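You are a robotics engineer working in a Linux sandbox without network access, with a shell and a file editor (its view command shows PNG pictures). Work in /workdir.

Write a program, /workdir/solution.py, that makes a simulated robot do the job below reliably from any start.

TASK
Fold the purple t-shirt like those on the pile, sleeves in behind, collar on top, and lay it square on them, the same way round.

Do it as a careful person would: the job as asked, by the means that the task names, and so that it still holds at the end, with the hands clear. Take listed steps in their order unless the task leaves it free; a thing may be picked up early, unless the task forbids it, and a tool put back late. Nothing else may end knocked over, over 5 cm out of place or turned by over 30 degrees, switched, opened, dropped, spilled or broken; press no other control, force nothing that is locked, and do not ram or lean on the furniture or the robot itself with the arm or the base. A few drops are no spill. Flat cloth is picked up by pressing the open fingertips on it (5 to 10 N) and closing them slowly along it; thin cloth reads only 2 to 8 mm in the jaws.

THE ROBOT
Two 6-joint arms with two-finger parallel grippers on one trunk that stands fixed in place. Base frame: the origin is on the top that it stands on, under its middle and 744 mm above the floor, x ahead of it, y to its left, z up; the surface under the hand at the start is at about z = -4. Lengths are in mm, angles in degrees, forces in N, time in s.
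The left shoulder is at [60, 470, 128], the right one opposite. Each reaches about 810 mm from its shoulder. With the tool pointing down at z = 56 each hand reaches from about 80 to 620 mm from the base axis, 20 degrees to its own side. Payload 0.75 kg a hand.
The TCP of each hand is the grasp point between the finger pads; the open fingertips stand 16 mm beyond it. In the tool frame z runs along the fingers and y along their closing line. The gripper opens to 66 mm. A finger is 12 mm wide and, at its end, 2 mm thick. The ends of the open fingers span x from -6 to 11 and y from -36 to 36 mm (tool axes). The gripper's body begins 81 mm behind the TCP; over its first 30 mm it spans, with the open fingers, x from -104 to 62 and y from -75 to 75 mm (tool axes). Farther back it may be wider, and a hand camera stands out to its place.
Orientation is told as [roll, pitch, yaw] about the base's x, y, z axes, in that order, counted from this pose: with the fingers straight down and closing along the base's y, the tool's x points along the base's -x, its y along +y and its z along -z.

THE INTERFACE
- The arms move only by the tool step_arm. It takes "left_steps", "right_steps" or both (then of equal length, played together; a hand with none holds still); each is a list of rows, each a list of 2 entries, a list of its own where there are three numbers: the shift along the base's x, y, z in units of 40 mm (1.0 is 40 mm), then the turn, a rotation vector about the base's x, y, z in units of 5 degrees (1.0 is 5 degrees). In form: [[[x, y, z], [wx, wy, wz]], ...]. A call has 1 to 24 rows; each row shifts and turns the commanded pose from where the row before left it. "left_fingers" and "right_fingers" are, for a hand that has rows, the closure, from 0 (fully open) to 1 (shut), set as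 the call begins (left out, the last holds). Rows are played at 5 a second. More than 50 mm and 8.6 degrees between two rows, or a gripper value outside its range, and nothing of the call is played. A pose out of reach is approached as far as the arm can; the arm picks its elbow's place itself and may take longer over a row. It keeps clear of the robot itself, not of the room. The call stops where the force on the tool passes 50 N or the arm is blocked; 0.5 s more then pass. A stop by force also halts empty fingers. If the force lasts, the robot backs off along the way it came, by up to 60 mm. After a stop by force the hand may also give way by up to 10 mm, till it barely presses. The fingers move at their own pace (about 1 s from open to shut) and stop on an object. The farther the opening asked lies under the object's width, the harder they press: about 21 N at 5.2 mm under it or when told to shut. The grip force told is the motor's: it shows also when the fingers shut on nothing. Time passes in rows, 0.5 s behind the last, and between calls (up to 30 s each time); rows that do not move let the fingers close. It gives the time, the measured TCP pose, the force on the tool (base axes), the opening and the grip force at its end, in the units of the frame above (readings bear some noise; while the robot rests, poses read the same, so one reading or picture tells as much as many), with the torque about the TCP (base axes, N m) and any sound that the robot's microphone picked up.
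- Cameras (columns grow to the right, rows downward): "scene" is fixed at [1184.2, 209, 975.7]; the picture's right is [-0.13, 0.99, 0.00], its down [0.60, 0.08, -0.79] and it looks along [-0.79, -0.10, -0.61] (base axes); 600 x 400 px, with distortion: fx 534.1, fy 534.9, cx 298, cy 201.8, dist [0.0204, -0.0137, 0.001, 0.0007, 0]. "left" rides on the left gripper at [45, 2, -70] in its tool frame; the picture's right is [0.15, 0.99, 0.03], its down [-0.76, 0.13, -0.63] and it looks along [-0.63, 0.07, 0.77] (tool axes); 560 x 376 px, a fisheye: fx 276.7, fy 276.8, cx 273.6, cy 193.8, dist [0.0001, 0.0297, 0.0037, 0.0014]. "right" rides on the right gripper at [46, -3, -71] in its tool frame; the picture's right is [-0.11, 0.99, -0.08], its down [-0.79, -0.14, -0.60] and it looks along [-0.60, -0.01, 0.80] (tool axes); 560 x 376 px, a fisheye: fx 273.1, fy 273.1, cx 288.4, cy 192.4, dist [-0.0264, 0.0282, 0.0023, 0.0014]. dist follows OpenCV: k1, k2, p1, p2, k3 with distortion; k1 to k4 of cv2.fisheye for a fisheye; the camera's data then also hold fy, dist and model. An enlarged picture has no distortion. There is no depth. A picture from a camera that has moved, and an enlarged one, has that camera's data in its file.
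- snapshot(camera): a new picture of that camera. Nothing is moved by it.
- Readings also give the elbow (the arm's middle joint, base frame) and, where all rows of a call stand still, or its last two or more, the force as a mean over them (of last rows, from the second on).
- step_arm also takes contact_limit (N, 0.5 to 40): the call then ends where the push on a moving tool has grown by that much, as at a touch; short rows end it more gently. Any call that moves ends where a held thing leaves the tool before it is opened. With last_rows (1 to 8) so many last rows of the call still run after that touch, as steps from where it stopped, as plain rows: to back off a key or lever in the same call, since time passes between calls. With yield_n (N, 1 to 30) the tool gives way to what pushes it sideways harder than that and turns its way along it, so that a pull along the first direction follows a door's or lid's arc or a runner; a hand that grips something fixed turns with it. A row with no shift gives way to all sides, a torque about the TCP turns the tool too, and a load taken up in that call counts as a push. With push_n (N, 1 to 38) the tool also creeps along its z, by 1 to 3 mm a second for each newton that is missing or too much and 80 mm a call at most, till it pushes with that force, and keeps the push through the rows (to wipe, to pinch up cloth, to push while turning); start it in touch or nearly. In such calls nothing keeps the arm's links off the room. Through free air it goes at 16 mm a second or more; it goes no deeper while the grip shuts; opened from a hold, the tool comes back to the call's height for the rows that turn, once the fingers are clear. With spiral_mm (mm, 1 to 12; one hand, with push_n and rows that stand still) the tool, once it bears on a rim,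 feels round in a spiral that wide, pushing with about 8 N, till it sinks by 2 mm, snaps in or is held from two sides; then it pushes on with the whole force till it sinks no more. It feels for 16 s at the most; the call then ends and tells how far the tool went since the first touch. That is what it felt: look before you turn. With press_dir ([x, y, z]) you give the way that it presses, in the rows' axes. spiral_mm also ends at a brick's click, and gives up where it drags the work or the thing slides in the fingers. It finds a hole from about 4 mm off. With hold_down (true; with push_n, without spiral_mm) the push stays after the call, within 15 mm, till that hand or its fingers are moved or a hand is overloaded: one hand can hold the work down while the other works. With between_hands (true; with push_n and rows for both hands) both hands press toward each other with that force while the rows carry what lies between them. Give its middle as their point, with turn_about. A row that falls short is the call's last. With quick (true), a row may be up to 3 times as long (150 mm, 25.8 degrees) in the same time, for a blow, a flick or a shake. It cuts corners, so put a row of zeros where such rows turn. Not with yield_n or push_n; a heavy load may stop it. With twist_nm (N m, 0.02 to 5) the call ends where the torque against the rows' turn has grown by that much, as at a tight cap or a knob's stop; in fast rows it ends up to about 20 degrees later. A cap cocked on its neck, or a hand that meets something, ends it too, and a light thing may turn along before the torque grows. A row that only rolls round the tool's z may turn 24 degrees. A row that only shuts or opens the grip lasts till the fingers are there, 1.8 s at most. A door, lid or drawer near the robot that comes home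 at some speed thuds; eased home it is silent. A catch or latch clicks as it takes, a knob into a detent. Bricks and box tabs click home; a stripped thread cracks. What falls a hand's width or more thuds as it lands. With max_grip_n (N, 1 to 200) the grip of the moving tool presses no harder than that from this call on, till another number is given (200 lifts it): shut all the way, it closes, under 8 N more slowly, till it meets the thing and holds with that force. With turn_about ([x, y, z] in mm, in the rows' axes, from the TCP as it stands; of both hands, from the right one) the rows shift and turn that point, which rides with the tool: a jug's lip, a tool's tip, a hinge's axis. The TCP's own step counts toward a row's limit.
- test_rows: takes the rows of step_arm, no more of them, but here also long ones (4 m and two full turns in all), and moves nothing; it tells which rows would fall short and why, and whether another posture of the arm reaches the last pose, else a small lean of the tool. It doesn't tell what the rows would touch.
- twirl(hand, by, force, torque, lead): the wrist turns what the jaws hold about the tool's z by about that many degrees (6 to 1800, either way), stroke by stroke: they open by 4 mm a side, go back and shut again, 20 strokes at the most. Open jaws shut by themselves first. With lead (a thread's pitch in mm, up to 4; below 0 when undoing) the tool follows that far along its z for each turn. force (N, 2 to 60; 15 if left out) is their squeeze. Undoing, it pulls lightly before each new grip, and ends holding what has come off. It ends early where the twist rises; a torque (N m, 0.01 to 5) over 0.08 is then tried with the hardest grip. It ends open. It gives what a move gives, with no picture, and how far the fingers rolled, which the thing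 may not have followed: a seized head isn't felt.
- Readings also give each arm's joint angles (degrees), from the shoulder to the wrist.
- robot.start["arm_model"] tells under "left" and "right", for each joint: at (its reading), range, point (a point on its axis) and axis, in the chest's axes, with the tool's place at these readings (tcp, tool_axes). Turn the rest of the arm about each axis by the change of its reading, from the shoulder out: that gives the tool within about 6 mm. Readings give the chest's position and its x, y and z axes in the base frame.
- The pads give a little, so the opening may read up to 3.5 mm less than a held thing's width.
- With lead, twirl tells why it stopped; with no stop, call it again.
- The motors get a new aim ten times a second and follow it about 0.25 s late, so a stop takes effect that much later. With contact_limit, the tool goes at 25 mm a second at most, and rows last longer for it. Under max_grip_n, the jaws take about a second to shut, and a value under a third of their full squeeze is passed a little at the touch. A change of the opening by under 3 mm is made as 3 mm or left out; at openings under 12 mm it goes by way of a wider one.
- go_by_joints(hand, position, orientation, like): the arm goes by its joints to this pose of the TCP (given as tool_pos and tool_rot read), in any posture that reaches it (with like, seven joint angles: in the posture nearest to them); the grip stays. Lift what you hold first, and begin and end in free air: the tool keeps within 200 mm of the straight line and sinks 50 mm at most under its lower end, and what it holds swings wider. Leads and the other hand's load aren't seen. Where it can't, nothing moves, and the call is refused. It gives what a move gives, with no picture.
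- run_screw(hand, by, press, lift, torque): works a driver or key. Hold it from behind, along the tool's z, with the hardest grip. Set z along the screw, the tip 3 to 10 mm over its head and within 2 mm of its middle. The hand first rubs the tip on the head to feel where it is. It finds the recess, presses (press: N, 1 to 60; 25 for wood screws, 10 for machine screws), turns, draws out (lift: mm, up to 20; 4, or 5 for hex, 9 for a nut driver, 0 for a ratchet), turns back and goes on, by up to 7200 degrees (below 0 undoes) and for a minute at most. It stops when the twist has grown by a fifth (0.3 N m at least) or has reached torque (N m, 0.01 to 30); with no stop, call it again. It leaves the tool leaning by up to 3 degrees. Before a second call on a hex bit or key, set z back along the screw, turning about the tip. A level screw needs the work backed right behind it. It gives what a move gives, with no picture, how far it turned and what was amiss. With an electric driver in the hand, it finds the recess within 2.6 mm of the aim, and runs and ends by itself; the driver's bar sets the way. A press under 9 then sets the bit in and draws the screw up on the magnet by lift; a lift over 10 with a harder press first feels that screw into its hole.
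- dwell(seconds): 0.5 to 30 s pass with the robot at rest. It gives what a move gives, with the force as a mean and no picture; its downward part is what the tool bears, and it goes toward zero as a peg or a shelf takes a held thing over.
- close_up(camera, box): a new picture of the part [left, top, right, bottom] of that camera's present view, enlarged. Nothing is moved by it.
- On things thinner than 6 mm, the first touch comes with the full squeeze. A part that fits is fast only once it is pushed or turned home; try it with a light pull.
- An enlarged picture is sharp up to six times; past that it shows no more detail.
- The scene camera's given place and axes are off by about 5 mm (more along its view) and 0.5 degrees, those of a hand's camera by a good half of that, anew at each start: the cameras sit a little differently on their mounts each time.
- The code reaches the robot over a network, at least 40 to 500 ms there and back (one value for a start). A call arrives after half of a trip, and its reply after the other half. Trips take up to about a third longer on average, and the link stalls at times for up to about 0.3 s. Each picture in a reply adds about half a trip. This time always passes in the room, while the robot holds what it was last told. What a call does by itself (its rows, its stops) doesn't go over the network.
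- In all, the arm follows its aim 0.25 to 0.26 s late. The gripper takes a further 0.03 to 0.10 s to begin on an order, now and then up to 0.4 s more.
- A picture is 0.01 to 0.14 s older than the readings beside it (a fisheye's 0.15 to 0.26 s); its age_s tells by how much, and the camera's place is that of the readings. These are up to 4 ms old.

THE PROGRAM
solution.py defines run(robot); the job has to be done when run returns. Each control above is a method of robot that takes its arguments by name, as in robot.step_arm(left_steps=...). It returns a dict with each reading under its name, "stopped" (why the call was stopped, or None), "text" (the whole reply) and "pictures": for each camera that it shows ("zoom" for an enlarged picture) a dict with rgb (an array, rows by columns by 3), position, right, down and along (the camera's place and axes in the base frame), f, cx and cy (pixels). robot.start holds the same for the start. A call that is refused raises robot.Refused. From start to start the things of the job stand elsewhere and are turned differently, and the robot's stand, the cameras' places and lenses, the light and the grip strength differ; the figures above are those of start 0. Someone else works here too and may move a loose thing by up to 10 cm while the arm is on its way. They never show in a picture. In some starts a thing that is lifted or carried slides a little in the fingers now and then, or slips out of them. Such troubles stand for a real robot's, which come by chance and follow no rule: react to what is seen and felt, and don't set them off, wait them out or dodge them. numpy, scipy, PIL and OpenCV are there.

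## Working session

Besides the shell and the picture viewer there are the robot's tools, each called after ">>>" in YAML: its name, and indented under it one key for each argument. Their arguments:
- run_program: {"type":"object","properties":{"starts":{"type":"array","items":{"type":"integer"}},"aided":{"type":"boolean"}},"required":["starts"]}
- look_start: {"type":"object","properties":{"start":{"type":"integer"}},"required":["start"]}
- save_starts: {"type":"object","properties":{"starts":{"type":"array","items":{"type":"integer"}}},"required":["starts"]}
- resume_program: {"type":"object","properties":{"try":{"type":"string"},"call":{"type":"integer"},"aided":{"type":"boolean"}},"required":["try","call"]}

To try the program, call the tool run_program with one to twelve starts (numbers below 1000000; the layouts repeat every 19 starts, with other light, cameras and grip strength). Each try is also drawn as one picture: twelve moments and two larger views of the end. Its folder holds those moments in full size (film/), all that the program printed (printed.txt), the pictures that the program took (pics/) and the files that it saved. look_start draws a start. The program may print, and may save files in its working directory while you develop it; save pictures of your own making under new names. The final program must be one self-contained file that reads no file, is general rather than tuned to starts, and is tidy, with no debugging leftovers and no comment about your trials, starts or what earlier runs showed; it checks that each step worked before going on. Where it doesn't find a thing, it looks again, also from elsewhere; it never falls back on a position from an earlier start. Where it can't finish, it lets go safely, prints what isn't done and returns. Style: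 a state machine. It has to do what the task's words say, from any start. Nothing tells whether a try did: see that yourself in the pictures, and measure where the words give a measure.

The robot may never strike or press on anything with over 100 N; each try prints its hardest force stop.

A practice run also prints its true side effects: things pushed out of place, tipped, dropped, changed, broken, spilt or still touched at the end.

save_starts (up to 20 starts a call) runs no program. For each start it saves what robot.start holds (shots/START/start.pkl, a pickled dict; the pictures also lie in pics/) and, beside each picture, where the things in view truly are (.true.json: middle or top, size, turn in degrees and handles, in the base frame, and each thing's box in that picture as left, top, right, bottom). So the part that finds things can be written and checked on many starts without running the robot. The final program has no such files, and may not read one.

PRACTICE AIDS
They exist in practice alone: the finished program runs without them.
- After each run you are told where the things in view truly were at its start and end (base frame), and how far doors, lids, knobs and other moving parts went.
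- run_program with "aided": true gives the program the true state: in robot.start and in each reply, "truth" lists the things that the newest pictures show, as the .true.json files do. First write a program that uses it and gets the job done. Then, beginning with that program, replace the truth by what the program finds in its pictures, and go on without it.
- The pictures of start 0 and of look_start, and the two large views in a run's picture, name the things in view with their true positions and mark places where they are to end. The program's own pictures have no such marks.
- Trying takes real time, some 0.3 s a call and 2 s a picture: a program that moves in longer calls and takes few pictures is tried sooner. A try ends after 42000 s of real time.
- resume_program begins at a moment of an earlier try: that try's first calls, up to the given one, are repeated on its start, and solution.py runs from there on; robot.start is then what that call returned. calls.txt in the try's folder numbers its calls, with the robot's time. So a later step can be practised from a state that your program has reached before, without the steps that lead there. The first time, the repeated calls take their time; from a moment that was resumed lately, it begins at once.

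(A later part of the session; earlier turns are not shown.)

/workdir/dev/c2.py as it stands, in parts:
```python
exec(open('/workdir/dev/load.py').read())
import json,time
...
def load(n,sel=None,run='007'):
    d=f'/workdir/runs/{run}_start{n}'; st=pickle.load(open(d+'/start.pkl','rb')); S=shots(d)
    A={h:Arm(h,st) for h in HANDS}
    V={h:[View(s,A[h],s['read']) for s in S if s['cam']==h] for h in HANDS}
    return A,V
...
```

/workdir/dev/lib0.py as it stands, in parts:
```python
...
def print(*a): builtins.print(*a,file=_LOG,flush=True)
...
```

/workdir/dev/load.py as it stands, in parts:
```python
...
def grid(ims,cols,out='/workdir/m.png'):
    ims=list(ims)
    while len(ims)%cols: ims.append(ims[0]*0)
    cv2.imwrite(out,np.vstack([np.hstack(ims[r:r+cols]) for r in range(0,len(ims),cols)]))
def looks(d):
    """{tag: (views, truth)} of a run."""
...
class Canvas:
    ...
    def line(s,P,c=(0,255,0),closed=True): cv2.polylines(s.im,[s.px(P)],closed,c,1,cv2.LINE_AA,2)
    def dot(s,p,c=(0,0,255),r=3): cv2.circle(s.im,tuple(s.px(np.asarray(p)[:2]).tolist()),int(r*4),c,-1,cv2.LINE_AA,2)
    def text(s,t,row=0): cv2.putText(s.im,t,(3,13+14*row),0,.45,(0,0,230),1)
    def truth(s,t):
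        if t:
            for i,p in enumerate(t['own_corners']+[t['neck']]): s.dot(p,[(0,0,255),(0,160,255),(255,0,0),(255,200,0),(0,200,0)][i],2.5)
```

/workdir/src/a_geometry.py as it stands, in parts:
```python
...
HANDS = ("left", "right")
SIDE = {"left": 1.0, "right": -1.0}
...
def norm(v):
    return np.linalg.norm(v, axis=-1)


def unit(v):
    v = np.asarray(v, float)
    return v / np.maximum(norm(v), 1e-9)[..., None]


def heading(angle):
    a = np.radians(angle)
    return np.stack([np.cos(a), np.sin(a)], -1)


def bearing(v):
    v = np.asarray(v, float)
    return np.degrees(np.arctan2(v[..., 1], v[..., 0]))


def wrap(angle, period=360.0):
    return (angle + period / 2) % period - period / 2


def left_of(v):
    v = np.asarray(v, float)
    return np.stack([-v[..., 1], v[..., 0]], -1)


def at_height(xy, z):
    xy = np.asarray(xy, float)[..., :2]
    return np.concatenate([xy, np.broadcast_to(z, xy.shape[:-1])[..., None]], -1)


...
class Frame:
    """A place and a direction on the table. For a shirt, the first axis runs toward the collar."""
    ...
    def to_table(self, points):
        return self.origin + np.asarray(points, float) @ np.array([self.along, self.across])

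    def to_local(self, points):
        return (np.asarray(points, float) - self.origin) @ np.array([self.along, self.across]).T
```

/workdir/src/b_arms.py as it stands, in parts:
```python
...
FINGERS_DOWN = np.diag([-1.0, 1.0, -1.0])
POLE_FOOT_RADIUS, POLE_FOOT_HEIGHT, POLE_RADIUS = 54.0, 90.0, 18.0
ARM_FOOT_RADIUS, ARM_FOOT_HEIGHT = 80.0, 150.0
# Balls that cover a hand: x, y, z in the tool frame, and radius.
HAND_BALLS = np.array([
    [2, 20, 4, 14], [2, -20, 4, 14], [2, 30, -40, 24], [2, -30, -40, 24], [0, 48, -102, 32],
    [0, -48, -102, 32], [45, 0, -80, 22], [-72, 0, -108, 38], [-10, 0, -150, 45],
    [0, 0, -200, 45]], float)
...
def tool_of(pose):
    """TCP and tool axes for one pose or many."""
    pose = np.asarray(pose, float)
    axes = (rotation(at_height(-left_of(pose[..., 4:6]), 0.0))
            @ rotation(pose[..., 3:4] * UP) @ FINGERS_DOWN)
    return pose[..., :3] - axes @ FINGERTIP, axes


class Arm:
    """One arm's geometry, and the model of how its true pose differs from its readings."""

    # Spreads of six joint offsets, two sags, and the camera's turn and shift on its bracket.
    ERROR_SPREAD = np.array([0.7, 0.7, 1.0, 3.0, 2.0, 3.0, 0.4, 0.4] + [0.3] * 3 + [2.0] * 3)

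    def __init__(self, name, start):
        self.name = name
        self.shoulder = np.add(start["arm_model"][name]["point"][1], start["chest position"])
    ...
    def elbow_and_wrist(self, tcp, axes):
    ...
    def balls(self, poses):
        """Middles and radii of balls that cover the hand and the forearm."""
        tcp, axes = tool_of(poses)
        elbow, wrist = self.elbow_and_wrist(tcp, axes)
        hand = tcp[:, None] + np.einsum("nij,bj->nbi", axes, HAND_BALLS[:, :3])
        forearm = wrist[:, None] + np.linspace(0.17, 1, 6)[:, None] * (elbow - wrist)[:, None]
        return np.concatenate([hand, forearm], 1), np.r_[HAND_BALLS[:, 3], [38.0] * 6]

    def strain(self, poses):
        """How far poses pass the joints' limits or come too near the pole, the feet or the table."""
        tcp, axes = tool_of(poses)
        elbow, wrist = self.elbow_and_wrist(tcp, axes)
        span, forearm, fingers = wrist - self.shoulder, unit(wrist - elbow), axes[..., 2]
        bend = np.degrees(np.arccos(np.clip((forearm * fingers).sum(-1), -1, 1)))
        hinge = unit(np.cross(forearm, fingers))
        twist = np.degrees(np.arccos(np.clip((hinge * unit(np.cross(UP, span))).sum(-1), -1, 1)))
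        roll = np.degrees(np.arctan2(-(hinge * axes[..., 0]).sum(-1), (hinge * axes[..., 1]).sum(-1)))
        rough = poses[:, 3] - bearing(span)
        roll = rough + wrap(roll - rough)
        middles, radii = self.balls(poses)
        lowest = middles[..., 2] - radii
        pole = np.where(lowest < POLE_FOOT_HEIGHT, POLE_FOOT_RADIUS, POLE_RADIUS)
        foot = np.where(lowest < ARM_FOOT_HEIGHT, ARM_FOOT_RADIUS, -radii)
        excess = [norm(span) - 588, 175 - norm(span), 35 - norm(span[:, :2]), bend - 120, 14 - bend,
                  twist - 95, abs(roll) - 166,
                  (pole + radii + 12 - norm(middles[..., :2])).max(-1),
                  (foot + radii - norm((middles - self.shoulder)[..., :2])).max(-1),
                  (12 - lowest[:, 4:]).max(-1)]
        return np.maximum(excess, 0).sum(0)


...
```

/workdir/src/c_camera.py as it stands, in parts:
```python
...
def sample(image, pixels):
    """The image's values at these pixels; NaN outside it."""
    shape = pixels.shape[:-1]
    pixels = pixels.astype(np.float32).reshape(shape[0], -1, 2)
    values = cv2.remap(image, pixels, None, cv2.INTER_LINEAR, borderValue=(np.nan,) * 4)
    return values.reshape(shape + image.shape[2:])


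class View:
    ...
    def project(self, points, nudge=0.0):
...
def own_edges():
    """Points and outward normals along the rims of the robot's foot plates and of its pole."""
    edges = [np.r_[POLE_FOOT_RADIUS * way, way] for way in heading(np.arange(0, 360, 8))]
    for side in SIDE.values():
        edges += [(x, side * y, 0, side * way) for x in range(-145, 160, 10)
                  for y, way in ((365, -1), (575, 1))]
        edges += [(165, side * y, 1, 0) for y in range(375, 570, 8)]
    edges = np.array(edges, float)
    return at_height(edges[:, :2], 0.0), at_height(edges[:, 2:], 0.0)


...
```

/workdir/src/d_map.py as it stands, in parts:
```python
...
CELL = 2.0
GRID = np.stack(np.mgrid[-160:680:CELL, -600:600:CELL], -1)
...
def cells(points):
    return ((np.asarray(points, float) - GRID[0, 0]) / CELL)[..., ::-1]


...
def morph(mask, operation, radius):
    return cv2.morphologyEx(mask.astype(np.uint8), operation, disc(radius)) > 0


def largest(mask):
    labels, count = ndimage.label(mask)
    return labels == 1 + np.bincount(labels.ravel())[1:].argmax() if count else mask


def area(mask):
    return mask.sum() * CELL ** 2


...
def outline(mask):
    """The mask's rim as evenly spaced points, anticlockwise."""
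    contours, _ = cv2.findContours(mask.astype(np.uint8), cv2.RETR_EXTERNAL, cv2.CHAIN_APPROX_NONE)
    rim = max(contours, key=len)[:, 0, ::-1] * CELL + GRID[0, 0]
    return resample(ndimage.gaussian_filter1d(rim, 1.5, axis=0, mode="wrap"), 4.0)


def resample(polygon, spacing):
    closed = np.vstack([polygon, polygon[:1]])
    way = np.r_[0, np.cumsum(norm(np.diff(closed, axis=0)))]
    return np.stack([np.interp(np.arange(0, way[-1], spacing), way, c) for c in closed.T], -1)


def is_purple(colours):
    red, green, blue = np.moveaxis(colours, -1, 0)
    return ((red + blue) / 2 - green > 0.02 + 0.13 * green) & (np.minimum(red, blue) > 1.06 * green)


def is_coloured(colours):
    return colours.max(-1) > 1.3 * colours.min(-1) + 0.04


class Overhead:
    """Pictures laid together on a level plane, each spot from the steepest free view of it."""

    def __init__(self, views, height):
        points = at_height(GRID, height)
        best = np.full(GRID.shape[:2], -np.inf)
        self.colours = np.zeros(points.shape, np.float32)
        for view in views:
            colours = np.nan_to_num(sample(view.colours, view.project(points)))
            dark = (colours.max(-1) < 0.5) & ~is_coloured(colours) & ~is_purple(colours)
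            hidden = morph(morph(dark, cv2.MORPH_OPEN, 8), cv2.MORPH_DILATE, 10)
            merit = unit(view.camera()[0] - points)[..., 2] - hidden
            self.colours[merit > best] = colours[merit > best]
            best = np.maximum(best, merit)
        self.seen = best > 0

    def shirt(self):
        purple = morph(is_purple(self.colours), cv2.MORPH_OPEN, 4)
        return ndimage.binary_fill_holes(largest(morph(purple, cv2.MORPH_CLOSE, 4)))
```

```bash
cd /workdir; cat runs/009_start4/log.txt; head -20 runs/009_start6/log.txt; python - <<'EOF'
exec(open('/workdir/dev/load.py').read())
import re,collections
for n in (0,2):
    D=pickle.load(open(f'/workdir/runs/009_start{n}/probe.pkl','rb')); print(len(D))
    print(collections.Counter(re.sub(r'[-\d.]+','#',t)[:110] for _,_,t in D).most_common(8))
EOF
```

```text
at 360 -70 470
280 260.2 [  0.4  -0.1  -2.6  -2.7  13.1 -18.6] [ -0.1   1.1  -0.5   2.5   8.8 -12.2]
292 271.6 [ -1.6   7.4   8.7  -3.5  11.7 -11.4] [ 2.4  6.6  9.4  4.5  8.5 -7.4]
304 283.2 [ -1.5   7.5   7.5  -3.   11.9 -11.7] [ 1.   6.5  8.7  4.7  9.2 -7.2]
316 296.2 [ -1.7   8.4   7.7  -3.6  11.3 -11.4] [ 2.5  6.5  7.7  4.1  8.7 -7.7]
328 309.1 [ -2.    7.6   7.2  -3.1  11.5 -11.1] [ 1.4  6.9  7.6  3.3  8.7 -7.3]
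340 322.2 [ -2.4   7.4   8.2  -2.7  10.7 -10.5] [ 1.9  6.3  7.8  3.7  7.9 -6.8]
352 341.4 [ 0.8 -7.4 -8.3 -1.6  2.6 -0.2] [ 1.3  5.7  7.2  3.4  8.1 -6.8]
364 347.8 [-1.4  5.   3.8 -3.3  8.9 -6.3] [ 0.6  4.8  7.4  3.4  7.6 -6.8]
376 363.9 [ -1.5   8.7  10.1  -3.7  11.2 -11.3] [-0.1 -6.4 -9.5  1.7  0.   0.7]
at 300 -70 380
280 274.8 [ -0.6  -1.3  -3.9   3.5   9.1 -17.2] [ 0.4 -6.8 -7.8  1.6 -1.6 -1.7]
292 281.7 [  1.8   9.5   7.8   2.9   9.8 -12.7] [ 0.4  2.5  5.1  2.7  2.7 -2.1]
304 290.4 [  1.9   9.4   6.8   2.4  10.1 -12.1] [ 0.2  5.2  5.2  2.5  6.5 -5.4]
316 302.8 [  1.8   9.2   6.7   2.2   9.5 -11.9] [-0.7  7.4  7.2  2.3  6.7 -7.5]
328 322.6 [-1.  -8.6 -8.8  1.2  1.4  0.6] [-0.4  6.9  7.4  1.   6.1 -7.1]
340 328.9 [-0.2  6.2  5.9 -0.4  6.9 -5.8] [-0.1  7.4  8.2  0.9  6.4 -6.3]
352 338.6 [  0.5  10.1   6.8   0.9  10.3 -10.5] [-0.2  7.5  6.2  0.9  6.9 -6.1]
364 350.4 [  1.2   9.9   7.3   0.8  10.2 -10.8] [ 0.7  6.9  7.4  1.1  7.1 -5.9]
376 362.7 [ 0.7  8.7  8.1  0.7  9.4 -9.9] [ 0.2  6.4  7.7  1.4  7.3 -5.6]
at 250 -70 250
280 280.6 [-1.2 -8.1 -4.2  1.1 -1.6 -2.3] [ 0.5 -1.2 -3.4  0.9  1.  -9.8]
292 285.0 [-0.5  6.   3.4  0.4  3.1 -3.8] [-0.1  5.8  1.5  2.1  3.8 -6.5]
304 295.1 [ -0.9  10.2   3.6   0.4   4.8 -12.6] [ 0.2  5.9  1.9  2.6  4.2 -4.8]
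316 306.8 [ -0.    9.3   5.2  -0.2   4.8 -11.4] [ 0.7  5.4  3.3  2.8  3.9 -4.9]
328 318.7 [ -0.5   8.6   3.9   0.3   5.  -10.7] [ 1.5  6.1  2.6  2.9  4.1 -4.2]
340 330.5 [ -0.3   9.1   3.9  -0.5   4.7 -10.7] [ 0.8  5.4  2.3  2.2  4.8 -3. ]
352 342.8 [ -0.1   8.2   4.   -0.4   5.1 -10.3] [ 0.4  5.8  3.3  1.8  4.4 -3.2]
364 354.5 [ 0.4  9.3  3.8 -0.6  5.5 -9.6] [ 0.5  5.2  2.6  2.1  4.  -4.2]
376 367.0 [-0.1  8.7  3.4 -0.7  4.9 -8.6] [ 1.   5.   3.1  2.3  3.7 -4.3]
at 300 0 450
280 266.0 [ -0.6  -0.6  -4.2   1.9   6.8 -12.9] [  0.2   1.5  -1.    2.4  10.1 -15.3]
292 276.7 [ 0.6  7.4  7.6  1.8  8.2 -7.7] [  0.5   7.2   9.1   3.1  10.  -10.6]
304 288.3 [ 1.2  8.2  9.2  0.7  9.4 -7.6] [ 0.5  6.8  8.5  1.6  9.7 -9.9]
316 300.4 [-0.3  7.   9.5  0.5  9.  -7.4] [  0.7   6.7   8.4   2.4   9.3 -10. ]
328 312.3 [ 0.2  7.5  9.2  0.9  9.3 -7. ] [-0.2  7.1  7.9  1.6 10.1 -8. ]
340 324.4 [ 0.5  6.2  8.   0.2  8.4 -6.1] [ 0.9  5.5  8.5  2.  10.1 -7.6]
352 336.6 [ 0.3  6.9  9.3 -0.1  9.5 -5.6] [-0.1  6.7  8.7  1.   9.4 -8.2]
364 348.9 [-0.   6.7  7.7  0.4  9.9 -6.1] [ 0.8  6.4  8.4  0.8  9.3 -6.7]
376 362.5 [-1.   6.7  7.4  0.1  8.9 -5.2] [ 0.2  6.8  8.7  0.3  8.8 -7.5]
at 360 -70 470
280 261.7 [ -0.7   8.    6.7  -2.   11.8 -15. ] [ 0.5  6.6  7.3  2.6  8.8 -8. ]
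292 271.1 [ -1.    7.5   7.6  -4.3  11.6 -13.1] [ 1.2  5.4  8.1  3.9  9.5 -7.7]
304 285.4 [ -2.    7.2   6.6  -3.5  10.8 -13.3] [ 1.7  4.7  7.4  2.6  9.4 -7. ]
316 296.7 [ -1.2   7.1   6.3  -3.9  10.9 -12.5] [ 2.6  6.   7.7  2.6 10.  -6.6]
328 308.2 [ -2.2   6.8   7.3  -3.9  11.3 -12.7] [ 3.2  5.5  8.2  3.3  9.5 -7.1]
340 321.5 [ -2.6   6.3   7.2  -3.7  10.1 -12.5] [ 1.4  5.4  6.8  2.8  9.9 -6.9]
352 341.5 [ 0.9 -6.9 -8.6 -1.9  2.2 -1.6] [ 0.7  4.9  7.6  2.5  9.4 -6.2]
364 348.5 [-1.6  6.5  7.3 -4.1  7.4 -7.2] [ 0.7  5.3  6.8  2.5  8.7 -6.1]
376 364.3 [ -1.5   8.5   8.7  -3.9  10.2 -10.6] [-0.  -3.9 -7.9  0.4  2.   0.7]
at 300 -70 380
280 273.3 [  0.   -1.4  -5.5   0.7   8.3 -14. ] [ 1.1 -5.1 -6.6  0.5  0.2  2.3]
292 281.4 [  1.9   9.8   8.6   0.5   9.  -12.3] [0.5 4.5 5.  0.7 4.1 0. ]
304 290.9 [  2.2   9.5   7.6   0.4   9.4 -11.8] [-0.5  7.6  6.9 -0.2  7.6 -5.5]
316 303.5 [  1.5   8.9   6.8   1.4   8.8 -10.8] [-0.1  7.1  5.3  1.   7.3 -5.2]
328 322.8 [-2.1 -7.6 -7.5  0.6  0.9 -0.2] [-0.2  6.6  6.6 -0.5  7.4 -5.1]
340 328.9 [ 0.9  7.5  7.7 -1.1  5.6 -5.7] [-1.1  7.2  6.8  0.9  7.5 -5.5]
352 339.6 [  0.6   9.    6.8   0.2   8.  -10.2] [ 0.6  6.   5.8  0.2  8.4 -4.4]
364 352.8 [  0.5   7.8   7.1   0.1   7.8 -10. ] [ 0.1  5.6  5.8 -0.1  7.3 -4.5]
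376 365.9 [ 1.1  7.8  7.1  1.4  8.2 -9.7] [-0.7  5.9  5.4 -0.2  6.4 -4. ]
484
[('every row is in reach', 393), ("left hand would fall short: row # (row #: the arm would meet the robot's body; short by # mm and # degrees; no", 45), ("right hand would fall short: row # (row #: the arm would meet the robot's body; short by # mm and # degrees; n", 35), ('left hand would fall short: row # (row #: joint # at its end (# is at the shoulder); short by # mm and # degre', 5), ('right hand would fall short: row # (row #: joint # at its end (# is at the shoulder); short by # mm and # degr', 4), ("right hand would fall short: row # (row #: the arm would meet the robot's body; short by # mm and # degrees; a", 1), ("left hand would fall short: row # (row #: the arm would meet the robot's body; short by # mm and # degrees; an", 1)]
831
[('every row is in reach', 606), ('right hand would fall short: row #, # (row #: joint # at its end (# is at the shoulder); short by # mm and # d', 57), ('left hand would fall short: row #, # (row #: joint # at its end (# is at the shoulder); short by # mm and # de', 56), ('right hand would fall short: row # (row #: joint # at its end (# is at the shoulder); short by # mm and # degr', 41), ('left hand would fall short: row # (row #: joint # at its end (# is at the shoulder); short by # mm and # degre', 34), ('left hand would fall short: row # (row #: the arm is stretched; short by # mm and # degrees; another posture o', 11), ("right hand would fall short: row # (row #: the arm would meet the robot's body; short by # mm and # degrees; n", 6), ('right hand would fall short: row # (row #: the arm is stretched; short by # mm and # degrees; another posture ', 6)]
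```

```bash
cd /workdir; python - <<'EOF'
exec(open('/workdir/dev/load.py').read())
import re
st=pickle.load(open('/workdir/runs/007_start2/start.pkl','rb')); A={h:Arm(h,st) for h in HANDS}
D=pickle.load(open('/workdir/runs/009_start0/probe.pkl','rb'))
im=np.full((600,1500,3),255,np.uint8)
rows=[]
for h,p,t in D:
    a=A[h]; m,r=a.balls(p[None]); d=norm((m[0]-a.shoulder)[:,:2])-r; bad='body' in t; 
    tcp,ax=tool_of(p); e,w=a.elbow_and_wrist(tcp,ax)
    i=d[:10].argmin(); rows.append((bad,'joint' in t,a.strain(p[None])[0],d[:10].min(),i,m[0,i,2],norm((w-a.shoulder)[:2]),norm(w-a.shoulder),norm(p[:2]-a.shoulder[:2])))
    c=(0,0,255) if bad else (255,0,0) if 'joint' in t else (0,160,0)
    cv2.putText(im,str(i),(int(d[:10].min()*3),600-int(m[0,i,2]*1.7)),0,.35,c)
    if norm(p[4:])==0: cv2.circle(im,(int(600+norm(p[:2]-a.shoulder[:2])*3),300-int(wrap(p[3]-bearing(p[:2]-a.shoulder[:2]))*1.8)),3,c,-1)
for x in range(0,200,20): cv2.putText(im,str(x),(x*3,595),0,.35,0)
for x in range(100,240,20): cv2.putText(im,str(x),(600+x*3,595),0,.35,0)
cv2.imwrite('m.png',im)
R=np.array(rows); print(R[R[:,1]>0])
D=pickle.load(open('/workdir/runs/009_start2/probe.pkl','rb'))
for h,p,t in D:
    if 'body' in t or ('row 3 (' in t and A[h].strain(p[None])[0]==0): print(h,p,A[h].strain(p[None]),t[30:110])
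EOF
```

```text
[[  0.    1.   22.2 131.    7.  183.  252.6 277.4 228. ]
 [  0.    1.   17.1 114.6   7.  162.9 181.2 192.8 228.1]
 [  0.    1.   24.5 126.3   7.  165.6 244.8 263.9 227.4]
 [  0.    1.    0.  202.5   0.  115.2 374.8 392.8 222.1]
 [  0.    1.    0.  182.6   1.  114.5 343.1 365.5 202.6]
 [  0.    1.   24.3 124.4   7.  184.8 256.6 270.5 204.8]
 [  0.    1.   20.1  77.2   7.  158.3 219.3 224.4 117.7]
 [  0.    1.    0.  130.3   1.  120.3 285.  310.2 148.9]
 [  0.    1.   22.1 146.3   7.  200.  290.2 305.6 198.7]]
right [  34.3 -128.7  152.4   96.2   29.3   -6.6] [16.] ow 3 (row 3: the arm would meet the robot's body; short by 82.0 mm and 0.0 degre
right [ -16.4 -112.7  128.4   49.5   45.    -0. ] [0.] ow 3 (row 3: the arm would meet the robot's body; short by 87.0 mm and 0.0 degre
right [ 65.3 -53.7  -1.5  83.8  16.4  25.1] [15.9] ow 3 (row 3: the arm would meet the robot's body; short by 28.0 mm and 0.0 degre
left [ 30.2  78.4   6.1   3.9 -29.7   3.9] [15.3] w 3 (row 3: the arm would meet the robot's body; short by 21.0 mm and 0.0 degree
right [ -27.7 -103.4  156.3   75.9   14.2   -4.8] [23.1] ow 3 (row 3: the arm would meet the robot's body; short by 62.0 mm and 0.0 degre
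left [ 42.3  71.5  23.1  -5.9 -14.4   4.2] [24.7] w 3 (row 3: the arm would meet the robot's body; short by 4.0 mm and 0.0 degrees
right [ -6.9 -94.6  76.5 193.   27.4 -12.2] [4.9] ow 2, 3 (row 2: the arm would meet the robot's body; short by 27.0 mm and 9.0 de
left [  66.   116.    97.8 -141.5   29.3    6.4] [0.] w 3 (row 3: the arm would meet the robot's body; short by 146.0 mm and 0.0 degre
left [ 36.4 100.4  46.   20.1  28.8   8.4] [22.5] w 3 (row 3: the arm would meet the robot's body; short by 20.0 mm and 0.0 degree
right [ -26.  -109.    65.8   94.1    0.     0. ] [21.2] ow 3 (row 3: the arm would meet the robot's body; short by 131.0 mm and 0.0 degr
right [ -21.  -107.6   30.3  137.2    0.    -0. ] [4.7] ow 2, 3 (row 2: the arm would meet the robot's body; short by 18.0 mm and 3.0 de
right [-19.9 -73.7  71.9 123.6   0.   -0. ] [17.7] ow 2, 3 (row 2: the arm would meet the robot's body; short by 30.0 mm and 3.0 de
right [ 38.7 -59.7  59.  114.3  16.2  25.3] [11.8] ow 3 (row 3: the arm would meet the robot's body; short by 55.0 mm and 0.0 degre
left [ -43.3  139.5  116.4 -138.4  -19.3   23. ] [14.8] w 2, 3 (row 2: the arm would meet the robot's body; short by 7.0 mm and 1.0 degr
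right [  17.8 -146.3   64.1  112.4   42.4  -15.2] [8.7] ow 2, 3 (row 2: the arm would meet the robot's body; short by 28.0 mm and 5.0 de
right [-33.8 -97.5  17.4 146.2  37.4 -25. ] [19.4] ow 2, 3 (row 2: the arm would meet the robot's body; short by 122.0 mm and 23.0 
```

View /workdir/m.png

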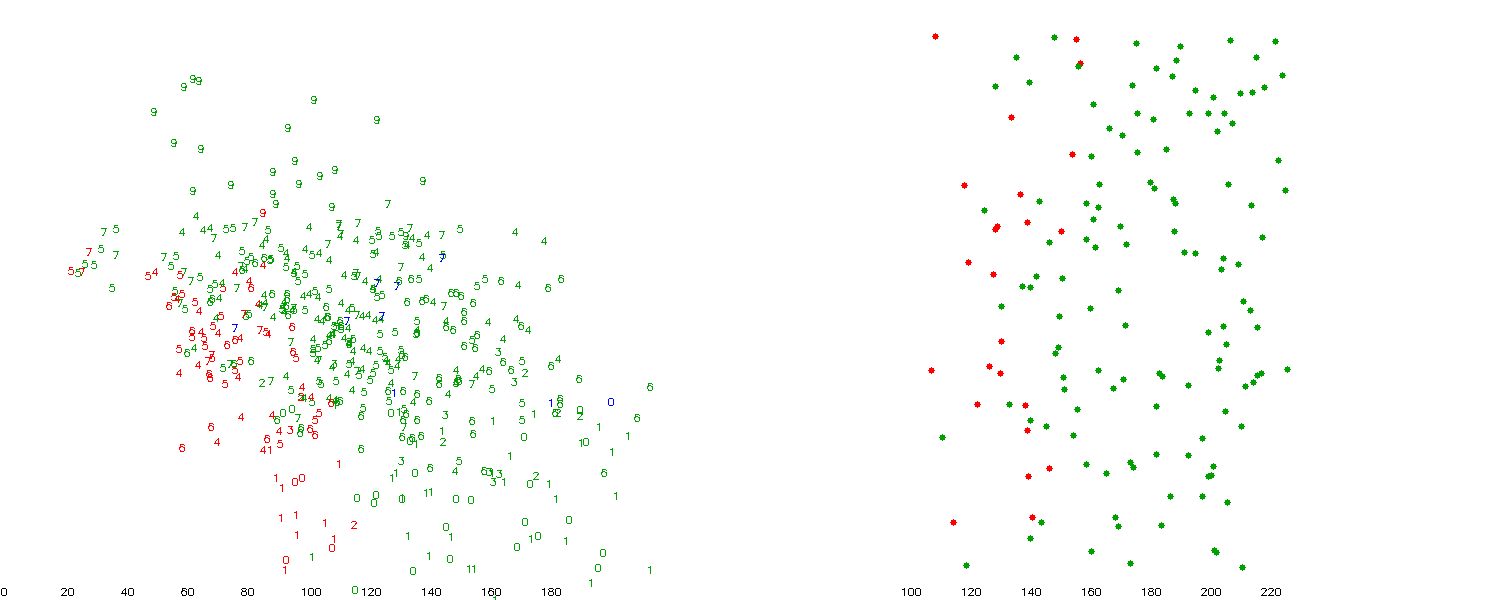

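```bash
cd /workdir; python - <<'EOF'
exec(open('/workdir/dev/load.py').read())
st=pickle.load(open('/workdir/runs/007_start2/start.pkl','rb')); A={h:Arm(h,st) for h in HANDS}
D=pickle.load(open('/workdir/runs/009_start0/probe.pkl','rb'))
D.append(('left',np.array([214,400,22,-81,0,0.]),'body'))
M=np.array([A[h].balls(p[None])[0][0][:10]*[1,SIDE[h],1] for h,p,t in D]); r=HAND_BALLS[:,3]; bad=np.array(['body' in t for _,_,t in D])
def box(lo,hi): return (norm(np.maximum(np.maximum(lo-M,M-hi),0))-r).min(1)
dp=box(np.array([-155,365,-10]),np.array([165,575,0]))
o=np.argsort(dp); print([(int(dp[i]),int(bad[i])) for i in o[:70]])
best=[]
for R in range(60,125,5):
  for H in range(60,200,10):
    for x0 in (40,50,60,70):
      d=(np.hypot(np.maximum(norm(M[...,:2]-[x0,470])-R+30,0),np.maximum(M[...,2]-H+30,0))-30-r).min(1)
      pred=(dp<25)|(d<0); best.append(((bad&~pred).sum()*6+(pred&~bad).sum(),R,H,x0,(bad&~pred).sum(),(pred&~bad).sum()))
print(np.array(sorted(best)[:6]))
for h,p,t in D:
    if 'joint' in t and A[h].strain(p[None])[0]==0: print(h,p,bearing(p[:2]-A[h].shoulder[:2]),t[30:110])
EOF
```

```text
[(-8, 1), (-3, 1), (-3, 1), (0, 1), (0, 1), (1, 1), (2, 1), (3, 1), (3, 1), (5, 1), (8, 1), (8, 0), (9, 1), (10, 1), (10, 0), (10, 0), (11, 0), (11, 1), (11, 1), (14, 1), (14, 0), (14, 0), (15, 0), (16, 0), (16, 0), (17, 1), (18, 1), (19, 1), (19, 1), (19, 0), (20, 1), (20, 1), (21, 0), (21, 1), (22, 0), (22, 1), (22, 1), (23, 1), (23, 1), (24, 1), (24, 0), (24, 1), (25, 1), (25, 0), (26, 1), (26, 0), (26, 1), (27, 0), (27, 0), (27, 0), (28, 0), (28, 1), (29, 0), (29, 0), (29, 0), (30, 1), (30, 1), (31, 1), (31, 0), (32, 0), (32, 1), (32, 1), (33, 1), (33, 1), (33, 1), (33, 0), (34, 1), (34, 0), (34, 1), (34, 1)]
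[[ 50 120 100  60   1  44]
 [ 60 115 100  70   2  48]
 [ 61 120  90  70   3  43]
 [ 66 115 100  60   5  36]
 [ 68 110 110  70   2  56]
 [ 69 110 100  70   6  33]]
left [233.6 331.8  92.6  51.5 -35.7  27.3] -38.49961026779182 w 2 (row 2: joint 5 at its end (1 is at the shoulder); short by 18.0 mm and 27.0
right [ 201.4 -325.    99.8  -80.6  -11.9  -43.4] 45.664389929401175 ow 2 (row 2: joint 5 at its end (1 is at the shoulder); short by 9.0 mm and 15.0
left [ 199.1  417.5   97.6 -148.7  -23.8   38.2] -20.699205088941888 w 2 (row 2: joint 5 at its end (1 is at the shoulder); short by 15.0 mm and 6.0 
```

```bash
cd /workdir; python - <<'EOF'
s=open('src/b_arms.py').read()
s=s.replace('''POLE_FOOT_RADIUS, POLE_FOOT_HEIGHT, POLE_RADIUS = 54.0, 90.0, 18.0
ARM_FOOT_RADIUS, ARM_FOOT_HEIGHT = 80.0, 150.0
''','''POLE_FOOT_RADIUS = 54.0
PLATE = np.array([[-155.0, 365.0, -20.0], [165.0, 575.0, 0.0]])
# Upright cylinders that the hands keep out of: x, |y|, radius, top. The pole, then an arm's foot.
POSTS = np.array([[0, 0, 68, 100], [0, 0, 38, 1000], [60, 470, 120, 100], [60, 470, 80, 160]], float)
''')
a=s.index('        lowest = middles'); b=s.index('        return np.maximum(excess, 0).sum(0)')
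s=s[:a]+'''        excess = [norm(span) - 588, 175 - norm(span), 35 - norm(span[:, :2]), bend - 120, 14 - bend,
                  twist - 95, abs(roll) - 166, (radii - clearance(middles))[:, :14].max(-1),
                  (radii + 12 - middles[..., 2])[:, 4:].max(-1)]
'''+s[b:]
s=s.replace('''class Arm:''','''def clearance(points):
    """Distance from the pole, the arms' feet and their plates, less the margin that they need."""
    points = np.stack([points[..., 0], abs(points[..., 1]), points[..., 2]], -1)
    beside = norm(points[..., None, :2] - POSTS[:, :2]) - POSTS[:, 2]
    above = points[..., 2:] - POSTS[:, 3]
    posts = np.hypot(np.maximum(beside + 30, 0), np.maximum(above + 30, 0)).min(-1) - 30
    return np.minimum(posts, norm(points - np.clip(points, *PLATE)) - 29)


class Arm:''')
open('src/b_arms.py','w').write(s)
s=open('src/c_camera.py').read()
s=s.replace('''    for side in SIDE.values():
        edges += [(x, side * y, 0, side * way) for x in range(-145, 160, 10)
                  for y, way in ((365, -1), (575, 1))]
        edges += [(165, side * y, 1, 0) for y in range(375, 570, 8)]
''','''    (back, inner, _), (front, outer, _) = PLATE
    for side in SIDE.values():
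        edges += [(x, side * y, 0, side * way) for x in np.arange(back + 10, front - 5, 10)
                  for y, way in ((inner, -1), (outer, 1))]
        edges += [(front, side * y, 1, 0) for y in np.arange(inner + 10, outer - 5, 8)]
''')
open('src/c_camera.py','w').write(s)
s=open('src/d_map.py').read()
a=s.index('class Overhead')
s=s[:a]+'''class Overhead:
    """Pictures laid together on a level plane; where the first one is hidden, the next fills in."""

    def __init__(self, views, height):
        points = at_height(GRID, height)
        self.colours = np.zeros(points.shape, np.float32)
        self.seen = np.zeros(points.shape[:2], bool)
        self.bare = np.zeros(points.shape[:2], bool)
        for view in reversed(views):
            colours = np.nan_to_num(sample(view.colours, view.project(points)))
            plain = ~is_coloured(colours) & ~is_purple(colours)
            dark = morph(plain & (colours.max(-1) < 0.5), cv2.MORPH_OPEN, 8)
            free = ~morph(dark, cv2.MORPH_DILATE, 10)
            self.colours[free | ~self.seen] = colours[free | ~self.seen]
            self.seen |= free
            self.bare |= free & ~morph(purple_patches(colours), cv2.MORPH_DILATE, 10)

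    def shirt(self):
        return ndimage.binary_fill_holes(largest(purple_patches(self.colours) & ~self.bare))

    def emblem(self, shirt):
        """The yellow middle of the print on the shirt's front, or None if it does not show."""
        red, green, blue = np.moveaxis(self.colours, -1, 0)
        yellow = (green > 1.2 * blue + 0.03) & (green > 0.72 * red) & (red > 0.45)
        yellow = largest(yellow & morph(shirt, cv2.MORPH_CLOSE, 40))
        return GRID[yellow].mean(0) if area(yellow) > 60 else None

    def front_edge(self):
        """A frame on the table's far edge, pointing off the table."""
        grey = np.where(self.seen, self.colours.min(-1), np.nan).astype(np.float32)
        ahead = np.arange(320.0, 640.0, CELL)
        local = np.stack(np.meshgrid(ahead, np.arange(-400.0, 400.0, 10.0), indexing="ij"), -1)
        best, edge = 0.06, Frame([ahead[-1], 0], 0)
        for angle in np.arange(-15, 15.1, 0.5):
            profile = sample(grey, cells(Frame([0, 0], angle).to_table(local)))
            drop = np.nan_to_num(profile[:-4] - profile[4:]).clip(0, 0.3).mean(1)
            if drop.max() > best:
                best, edge = drop.max(), Frame(heading(angle) * ahead[drop.argmax() + 2], angle)
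        return edge


'''
s=s.replace('''class Overhead''','''def purple_patches(colours):
    purple = morph(morph(is_purple(colours), cv2.MORPH_OPEN, 4), cv2.MORPH_CLOSE, 4)
    return ndimage.binary_fill_holes(purple)


class Overhead''')
open('src/d_map.py','w').write(s)
EOF
cat > src/d_shirt.py <<'EOF'
# --------------------------------------------------------------- the shirt
# Places on the shirt are [from the hem toward the collar, to the left of its middle line].

HALF_PATTERN = np.array([[0, 150], [243, 152], [245, 195], [328, 239], [392, 135], [427, 50]], float)
PATTERN = resample(np.vstack([HALF_PATTERN * [1, -1], [415, 0], HALF_PATTERN[::-1]]), 4.0)
EMBLEM = np.array([305.0, 0.0])
FLAT_AREA = cv2.contourArea(PATTERN.astype(np.float32))


def outward_normals(rim):
    return -left_of(unit(np.roll(rim, -2, 0) - np.roll(rim, 2, 0)))


class Shirt:
    """The T-shirt's pattern, laid and bent so that it explains as much of an outline as it can."""

    KNOTS = np.stack(np.mgrid[0:421:140, -210:211:140], -1).reshape(-1, 2)

    def __init__(self, mask, emblem):
        self.mask, self.emblem = mask, emblem
        self.rim = outline(mask)
        self.normals = outward_normals(self.rim)
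        fits = [self.bend_pattern(frame) for frame in self.likely_frames()]
        self.score, self.frame, self.bends = max(fits, key=lambda fit: fit[0])

    def likely_frames(self):
        step = 4.0
        plane = np.stack(np.mgrid[-300:740:step, -520:520:step], -1)
        distance, nearest = cKDTree(PATTERN).query(plane)
        normals = outward_normals(PATTERN)[nearest]
        outside = np.where(((plane - PATTERN[nearest]) * normals).sum(-1) > 0, distance, 0)
        closeness, overhang = np.exp(-(distance / 16) ** 2), np.clip(outside - 12, 0, 60) / 25
        middles = np.stack(np.mgrid[100:331:10, -110:111:10], -1).reshape(-1, 1, 2)
        middle = GRID[self.mask].mean(0)
        scores, frames = [], []
        for angle in range(0, 360, 5):
            frame = Frame(middle, angle)
            index = ((frame.to_local(self.rim[::3]) + middles - plane[0, 0]) / step).round().astype(int)
            i, j = np.moveaxis(index.clip(0, len(plane) - 1), -1, 0)
            alike = (normals[i, j] * frame.to_local(middle + self.normals[::3])).sum(-1).clip(0) ** 6
            score = 12 * (closeness[i, j] * alike - overhang[i, j]).sum(1)
            if self.emblem is not None:
                score -= 3 * norm(frame.to_local(self.emblem) + middles[:, 0] - EMBLEM).clip(0, 150)
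            scores.append(score.max())
            frames.append(Frame(frame.to_table(-middles[score.argmax(), 0]), angle))
        peaks = np.flatnonzero(scores == ndimage.maximum_filter1d(scores, 7, mode="wrap"))
        return [frames[i] for i in sorted(peaks, key=lambda i: -scores[i])[:6]]

    def basis(self, places):
        places = np.asarray(places, float)
        bumps = 9 * np.exp(-(norm(places[..., None, :] - self.KNOTS) / 140) ** 2)
        return np.concatenate([bumps, 0.05 * (places - [220, 0]), 25 + 0 * places[..., :1]], -1)

    def bend_pattern(self, frame):
        basis = self.basis(PATTERN)
        bends = np.zeros((basis.shape[1], 2))
        for reach in (24, 20, 16, 14, 12, 10, 8, 8):
            laid = frame.to_table(PATTERN) + basis @ bends
            tree = cKDTree(np.hstack([laid, 2 * reach * outward_normals(laid)]))
            distance, nearest = tree.query(np.hstack([self.rim, 2 * reach * self.normals]))
            weights = np.exp(-0.5 * (distance / reach) ** 2)
            slopes = (basis[nearest][..., None] * self.normals[:, None]).reshape(len(nearest), -1)
            misses = ((self.rim - frame.to_table(PATTERN[nearest])) * self.normals).sum(1)
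            bends = np.linalg.solve((slopes.T * weights) @ slopes + 60 * np.eye(slopes.shape[1]),
                                    slopes.T @ (weights * misses)).reshape(-1, 2)
        polygon = laid.astype(np.float32)
        outside = np.array([-cv2.pointPolygonTest(polygon, tuple(point), True) for point in self.rim])
        score = 4 * (weights.sum() - np.clip(outside - 8, 0, 60).sum() / 25) - 4 * (bends ** 2).sum()
        if self.emblem is not None:
            score -= 3 * min(norm(frame.to_table(EMBLEM) + self.basis(EMBLEM) @ bends - self.emblem), 150)
        return score, frame, bends

    def place(self, places):
        """Where places of the pattern lie on the table."""
        return self.frame.to_table(places) + self.basis(places) @ self.bends

    def shows(self, place, radius):
        """The share of the pattern's rim about this place that lies on the outline."""
        laid = self.place(PATTERN[norm(PATTERN - place) < radius])
        return (cKDTree(self.rim).query(laid)[0] < 9).mean()


EOF
cat > dev/f1.py <<'EOF'
exec(open('/workdir/dev/load.py').read())
import time
ims=[]
for d in sorted(glob.glob(f'/workdir/runs/{sys.argv[1]}_start*')):
    for tag,(V,t) in looks(d).items():
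        if tag not in sys.argv[2:]: continue
        V=sorted(V,key=lambda v:abs(v.read_position[1]))
        t0=time.time(); O=Overhead(V,2); m=O.shirt(); e=O.emblem(m); S=Shirt(m,e); E=O.front_edge()
        cy=GRID[m].mean(0)[1]; C=Canvas(O,.62,(30,580),(cy-300,cy+300)); C.line(S.rim,(255,255,0)); C.line(S.place(PATTERN)); C.truth(t); C.line(E.to_table([[0,-500],[0,500]]),(0,0,255))
        if e is not None: C.dot(e,(0,0,0),2)
        C.text('%s %s %.2f s%.0f %.1fs'%(d.split('start')[1],tag,area(m)/FLAT_AREA,S.score,time.time()-t0)); ims.append(C.im)
grid(ims,5)
EOF
python dev/f1.py 008 spread side1
```

```text
(no output)
```

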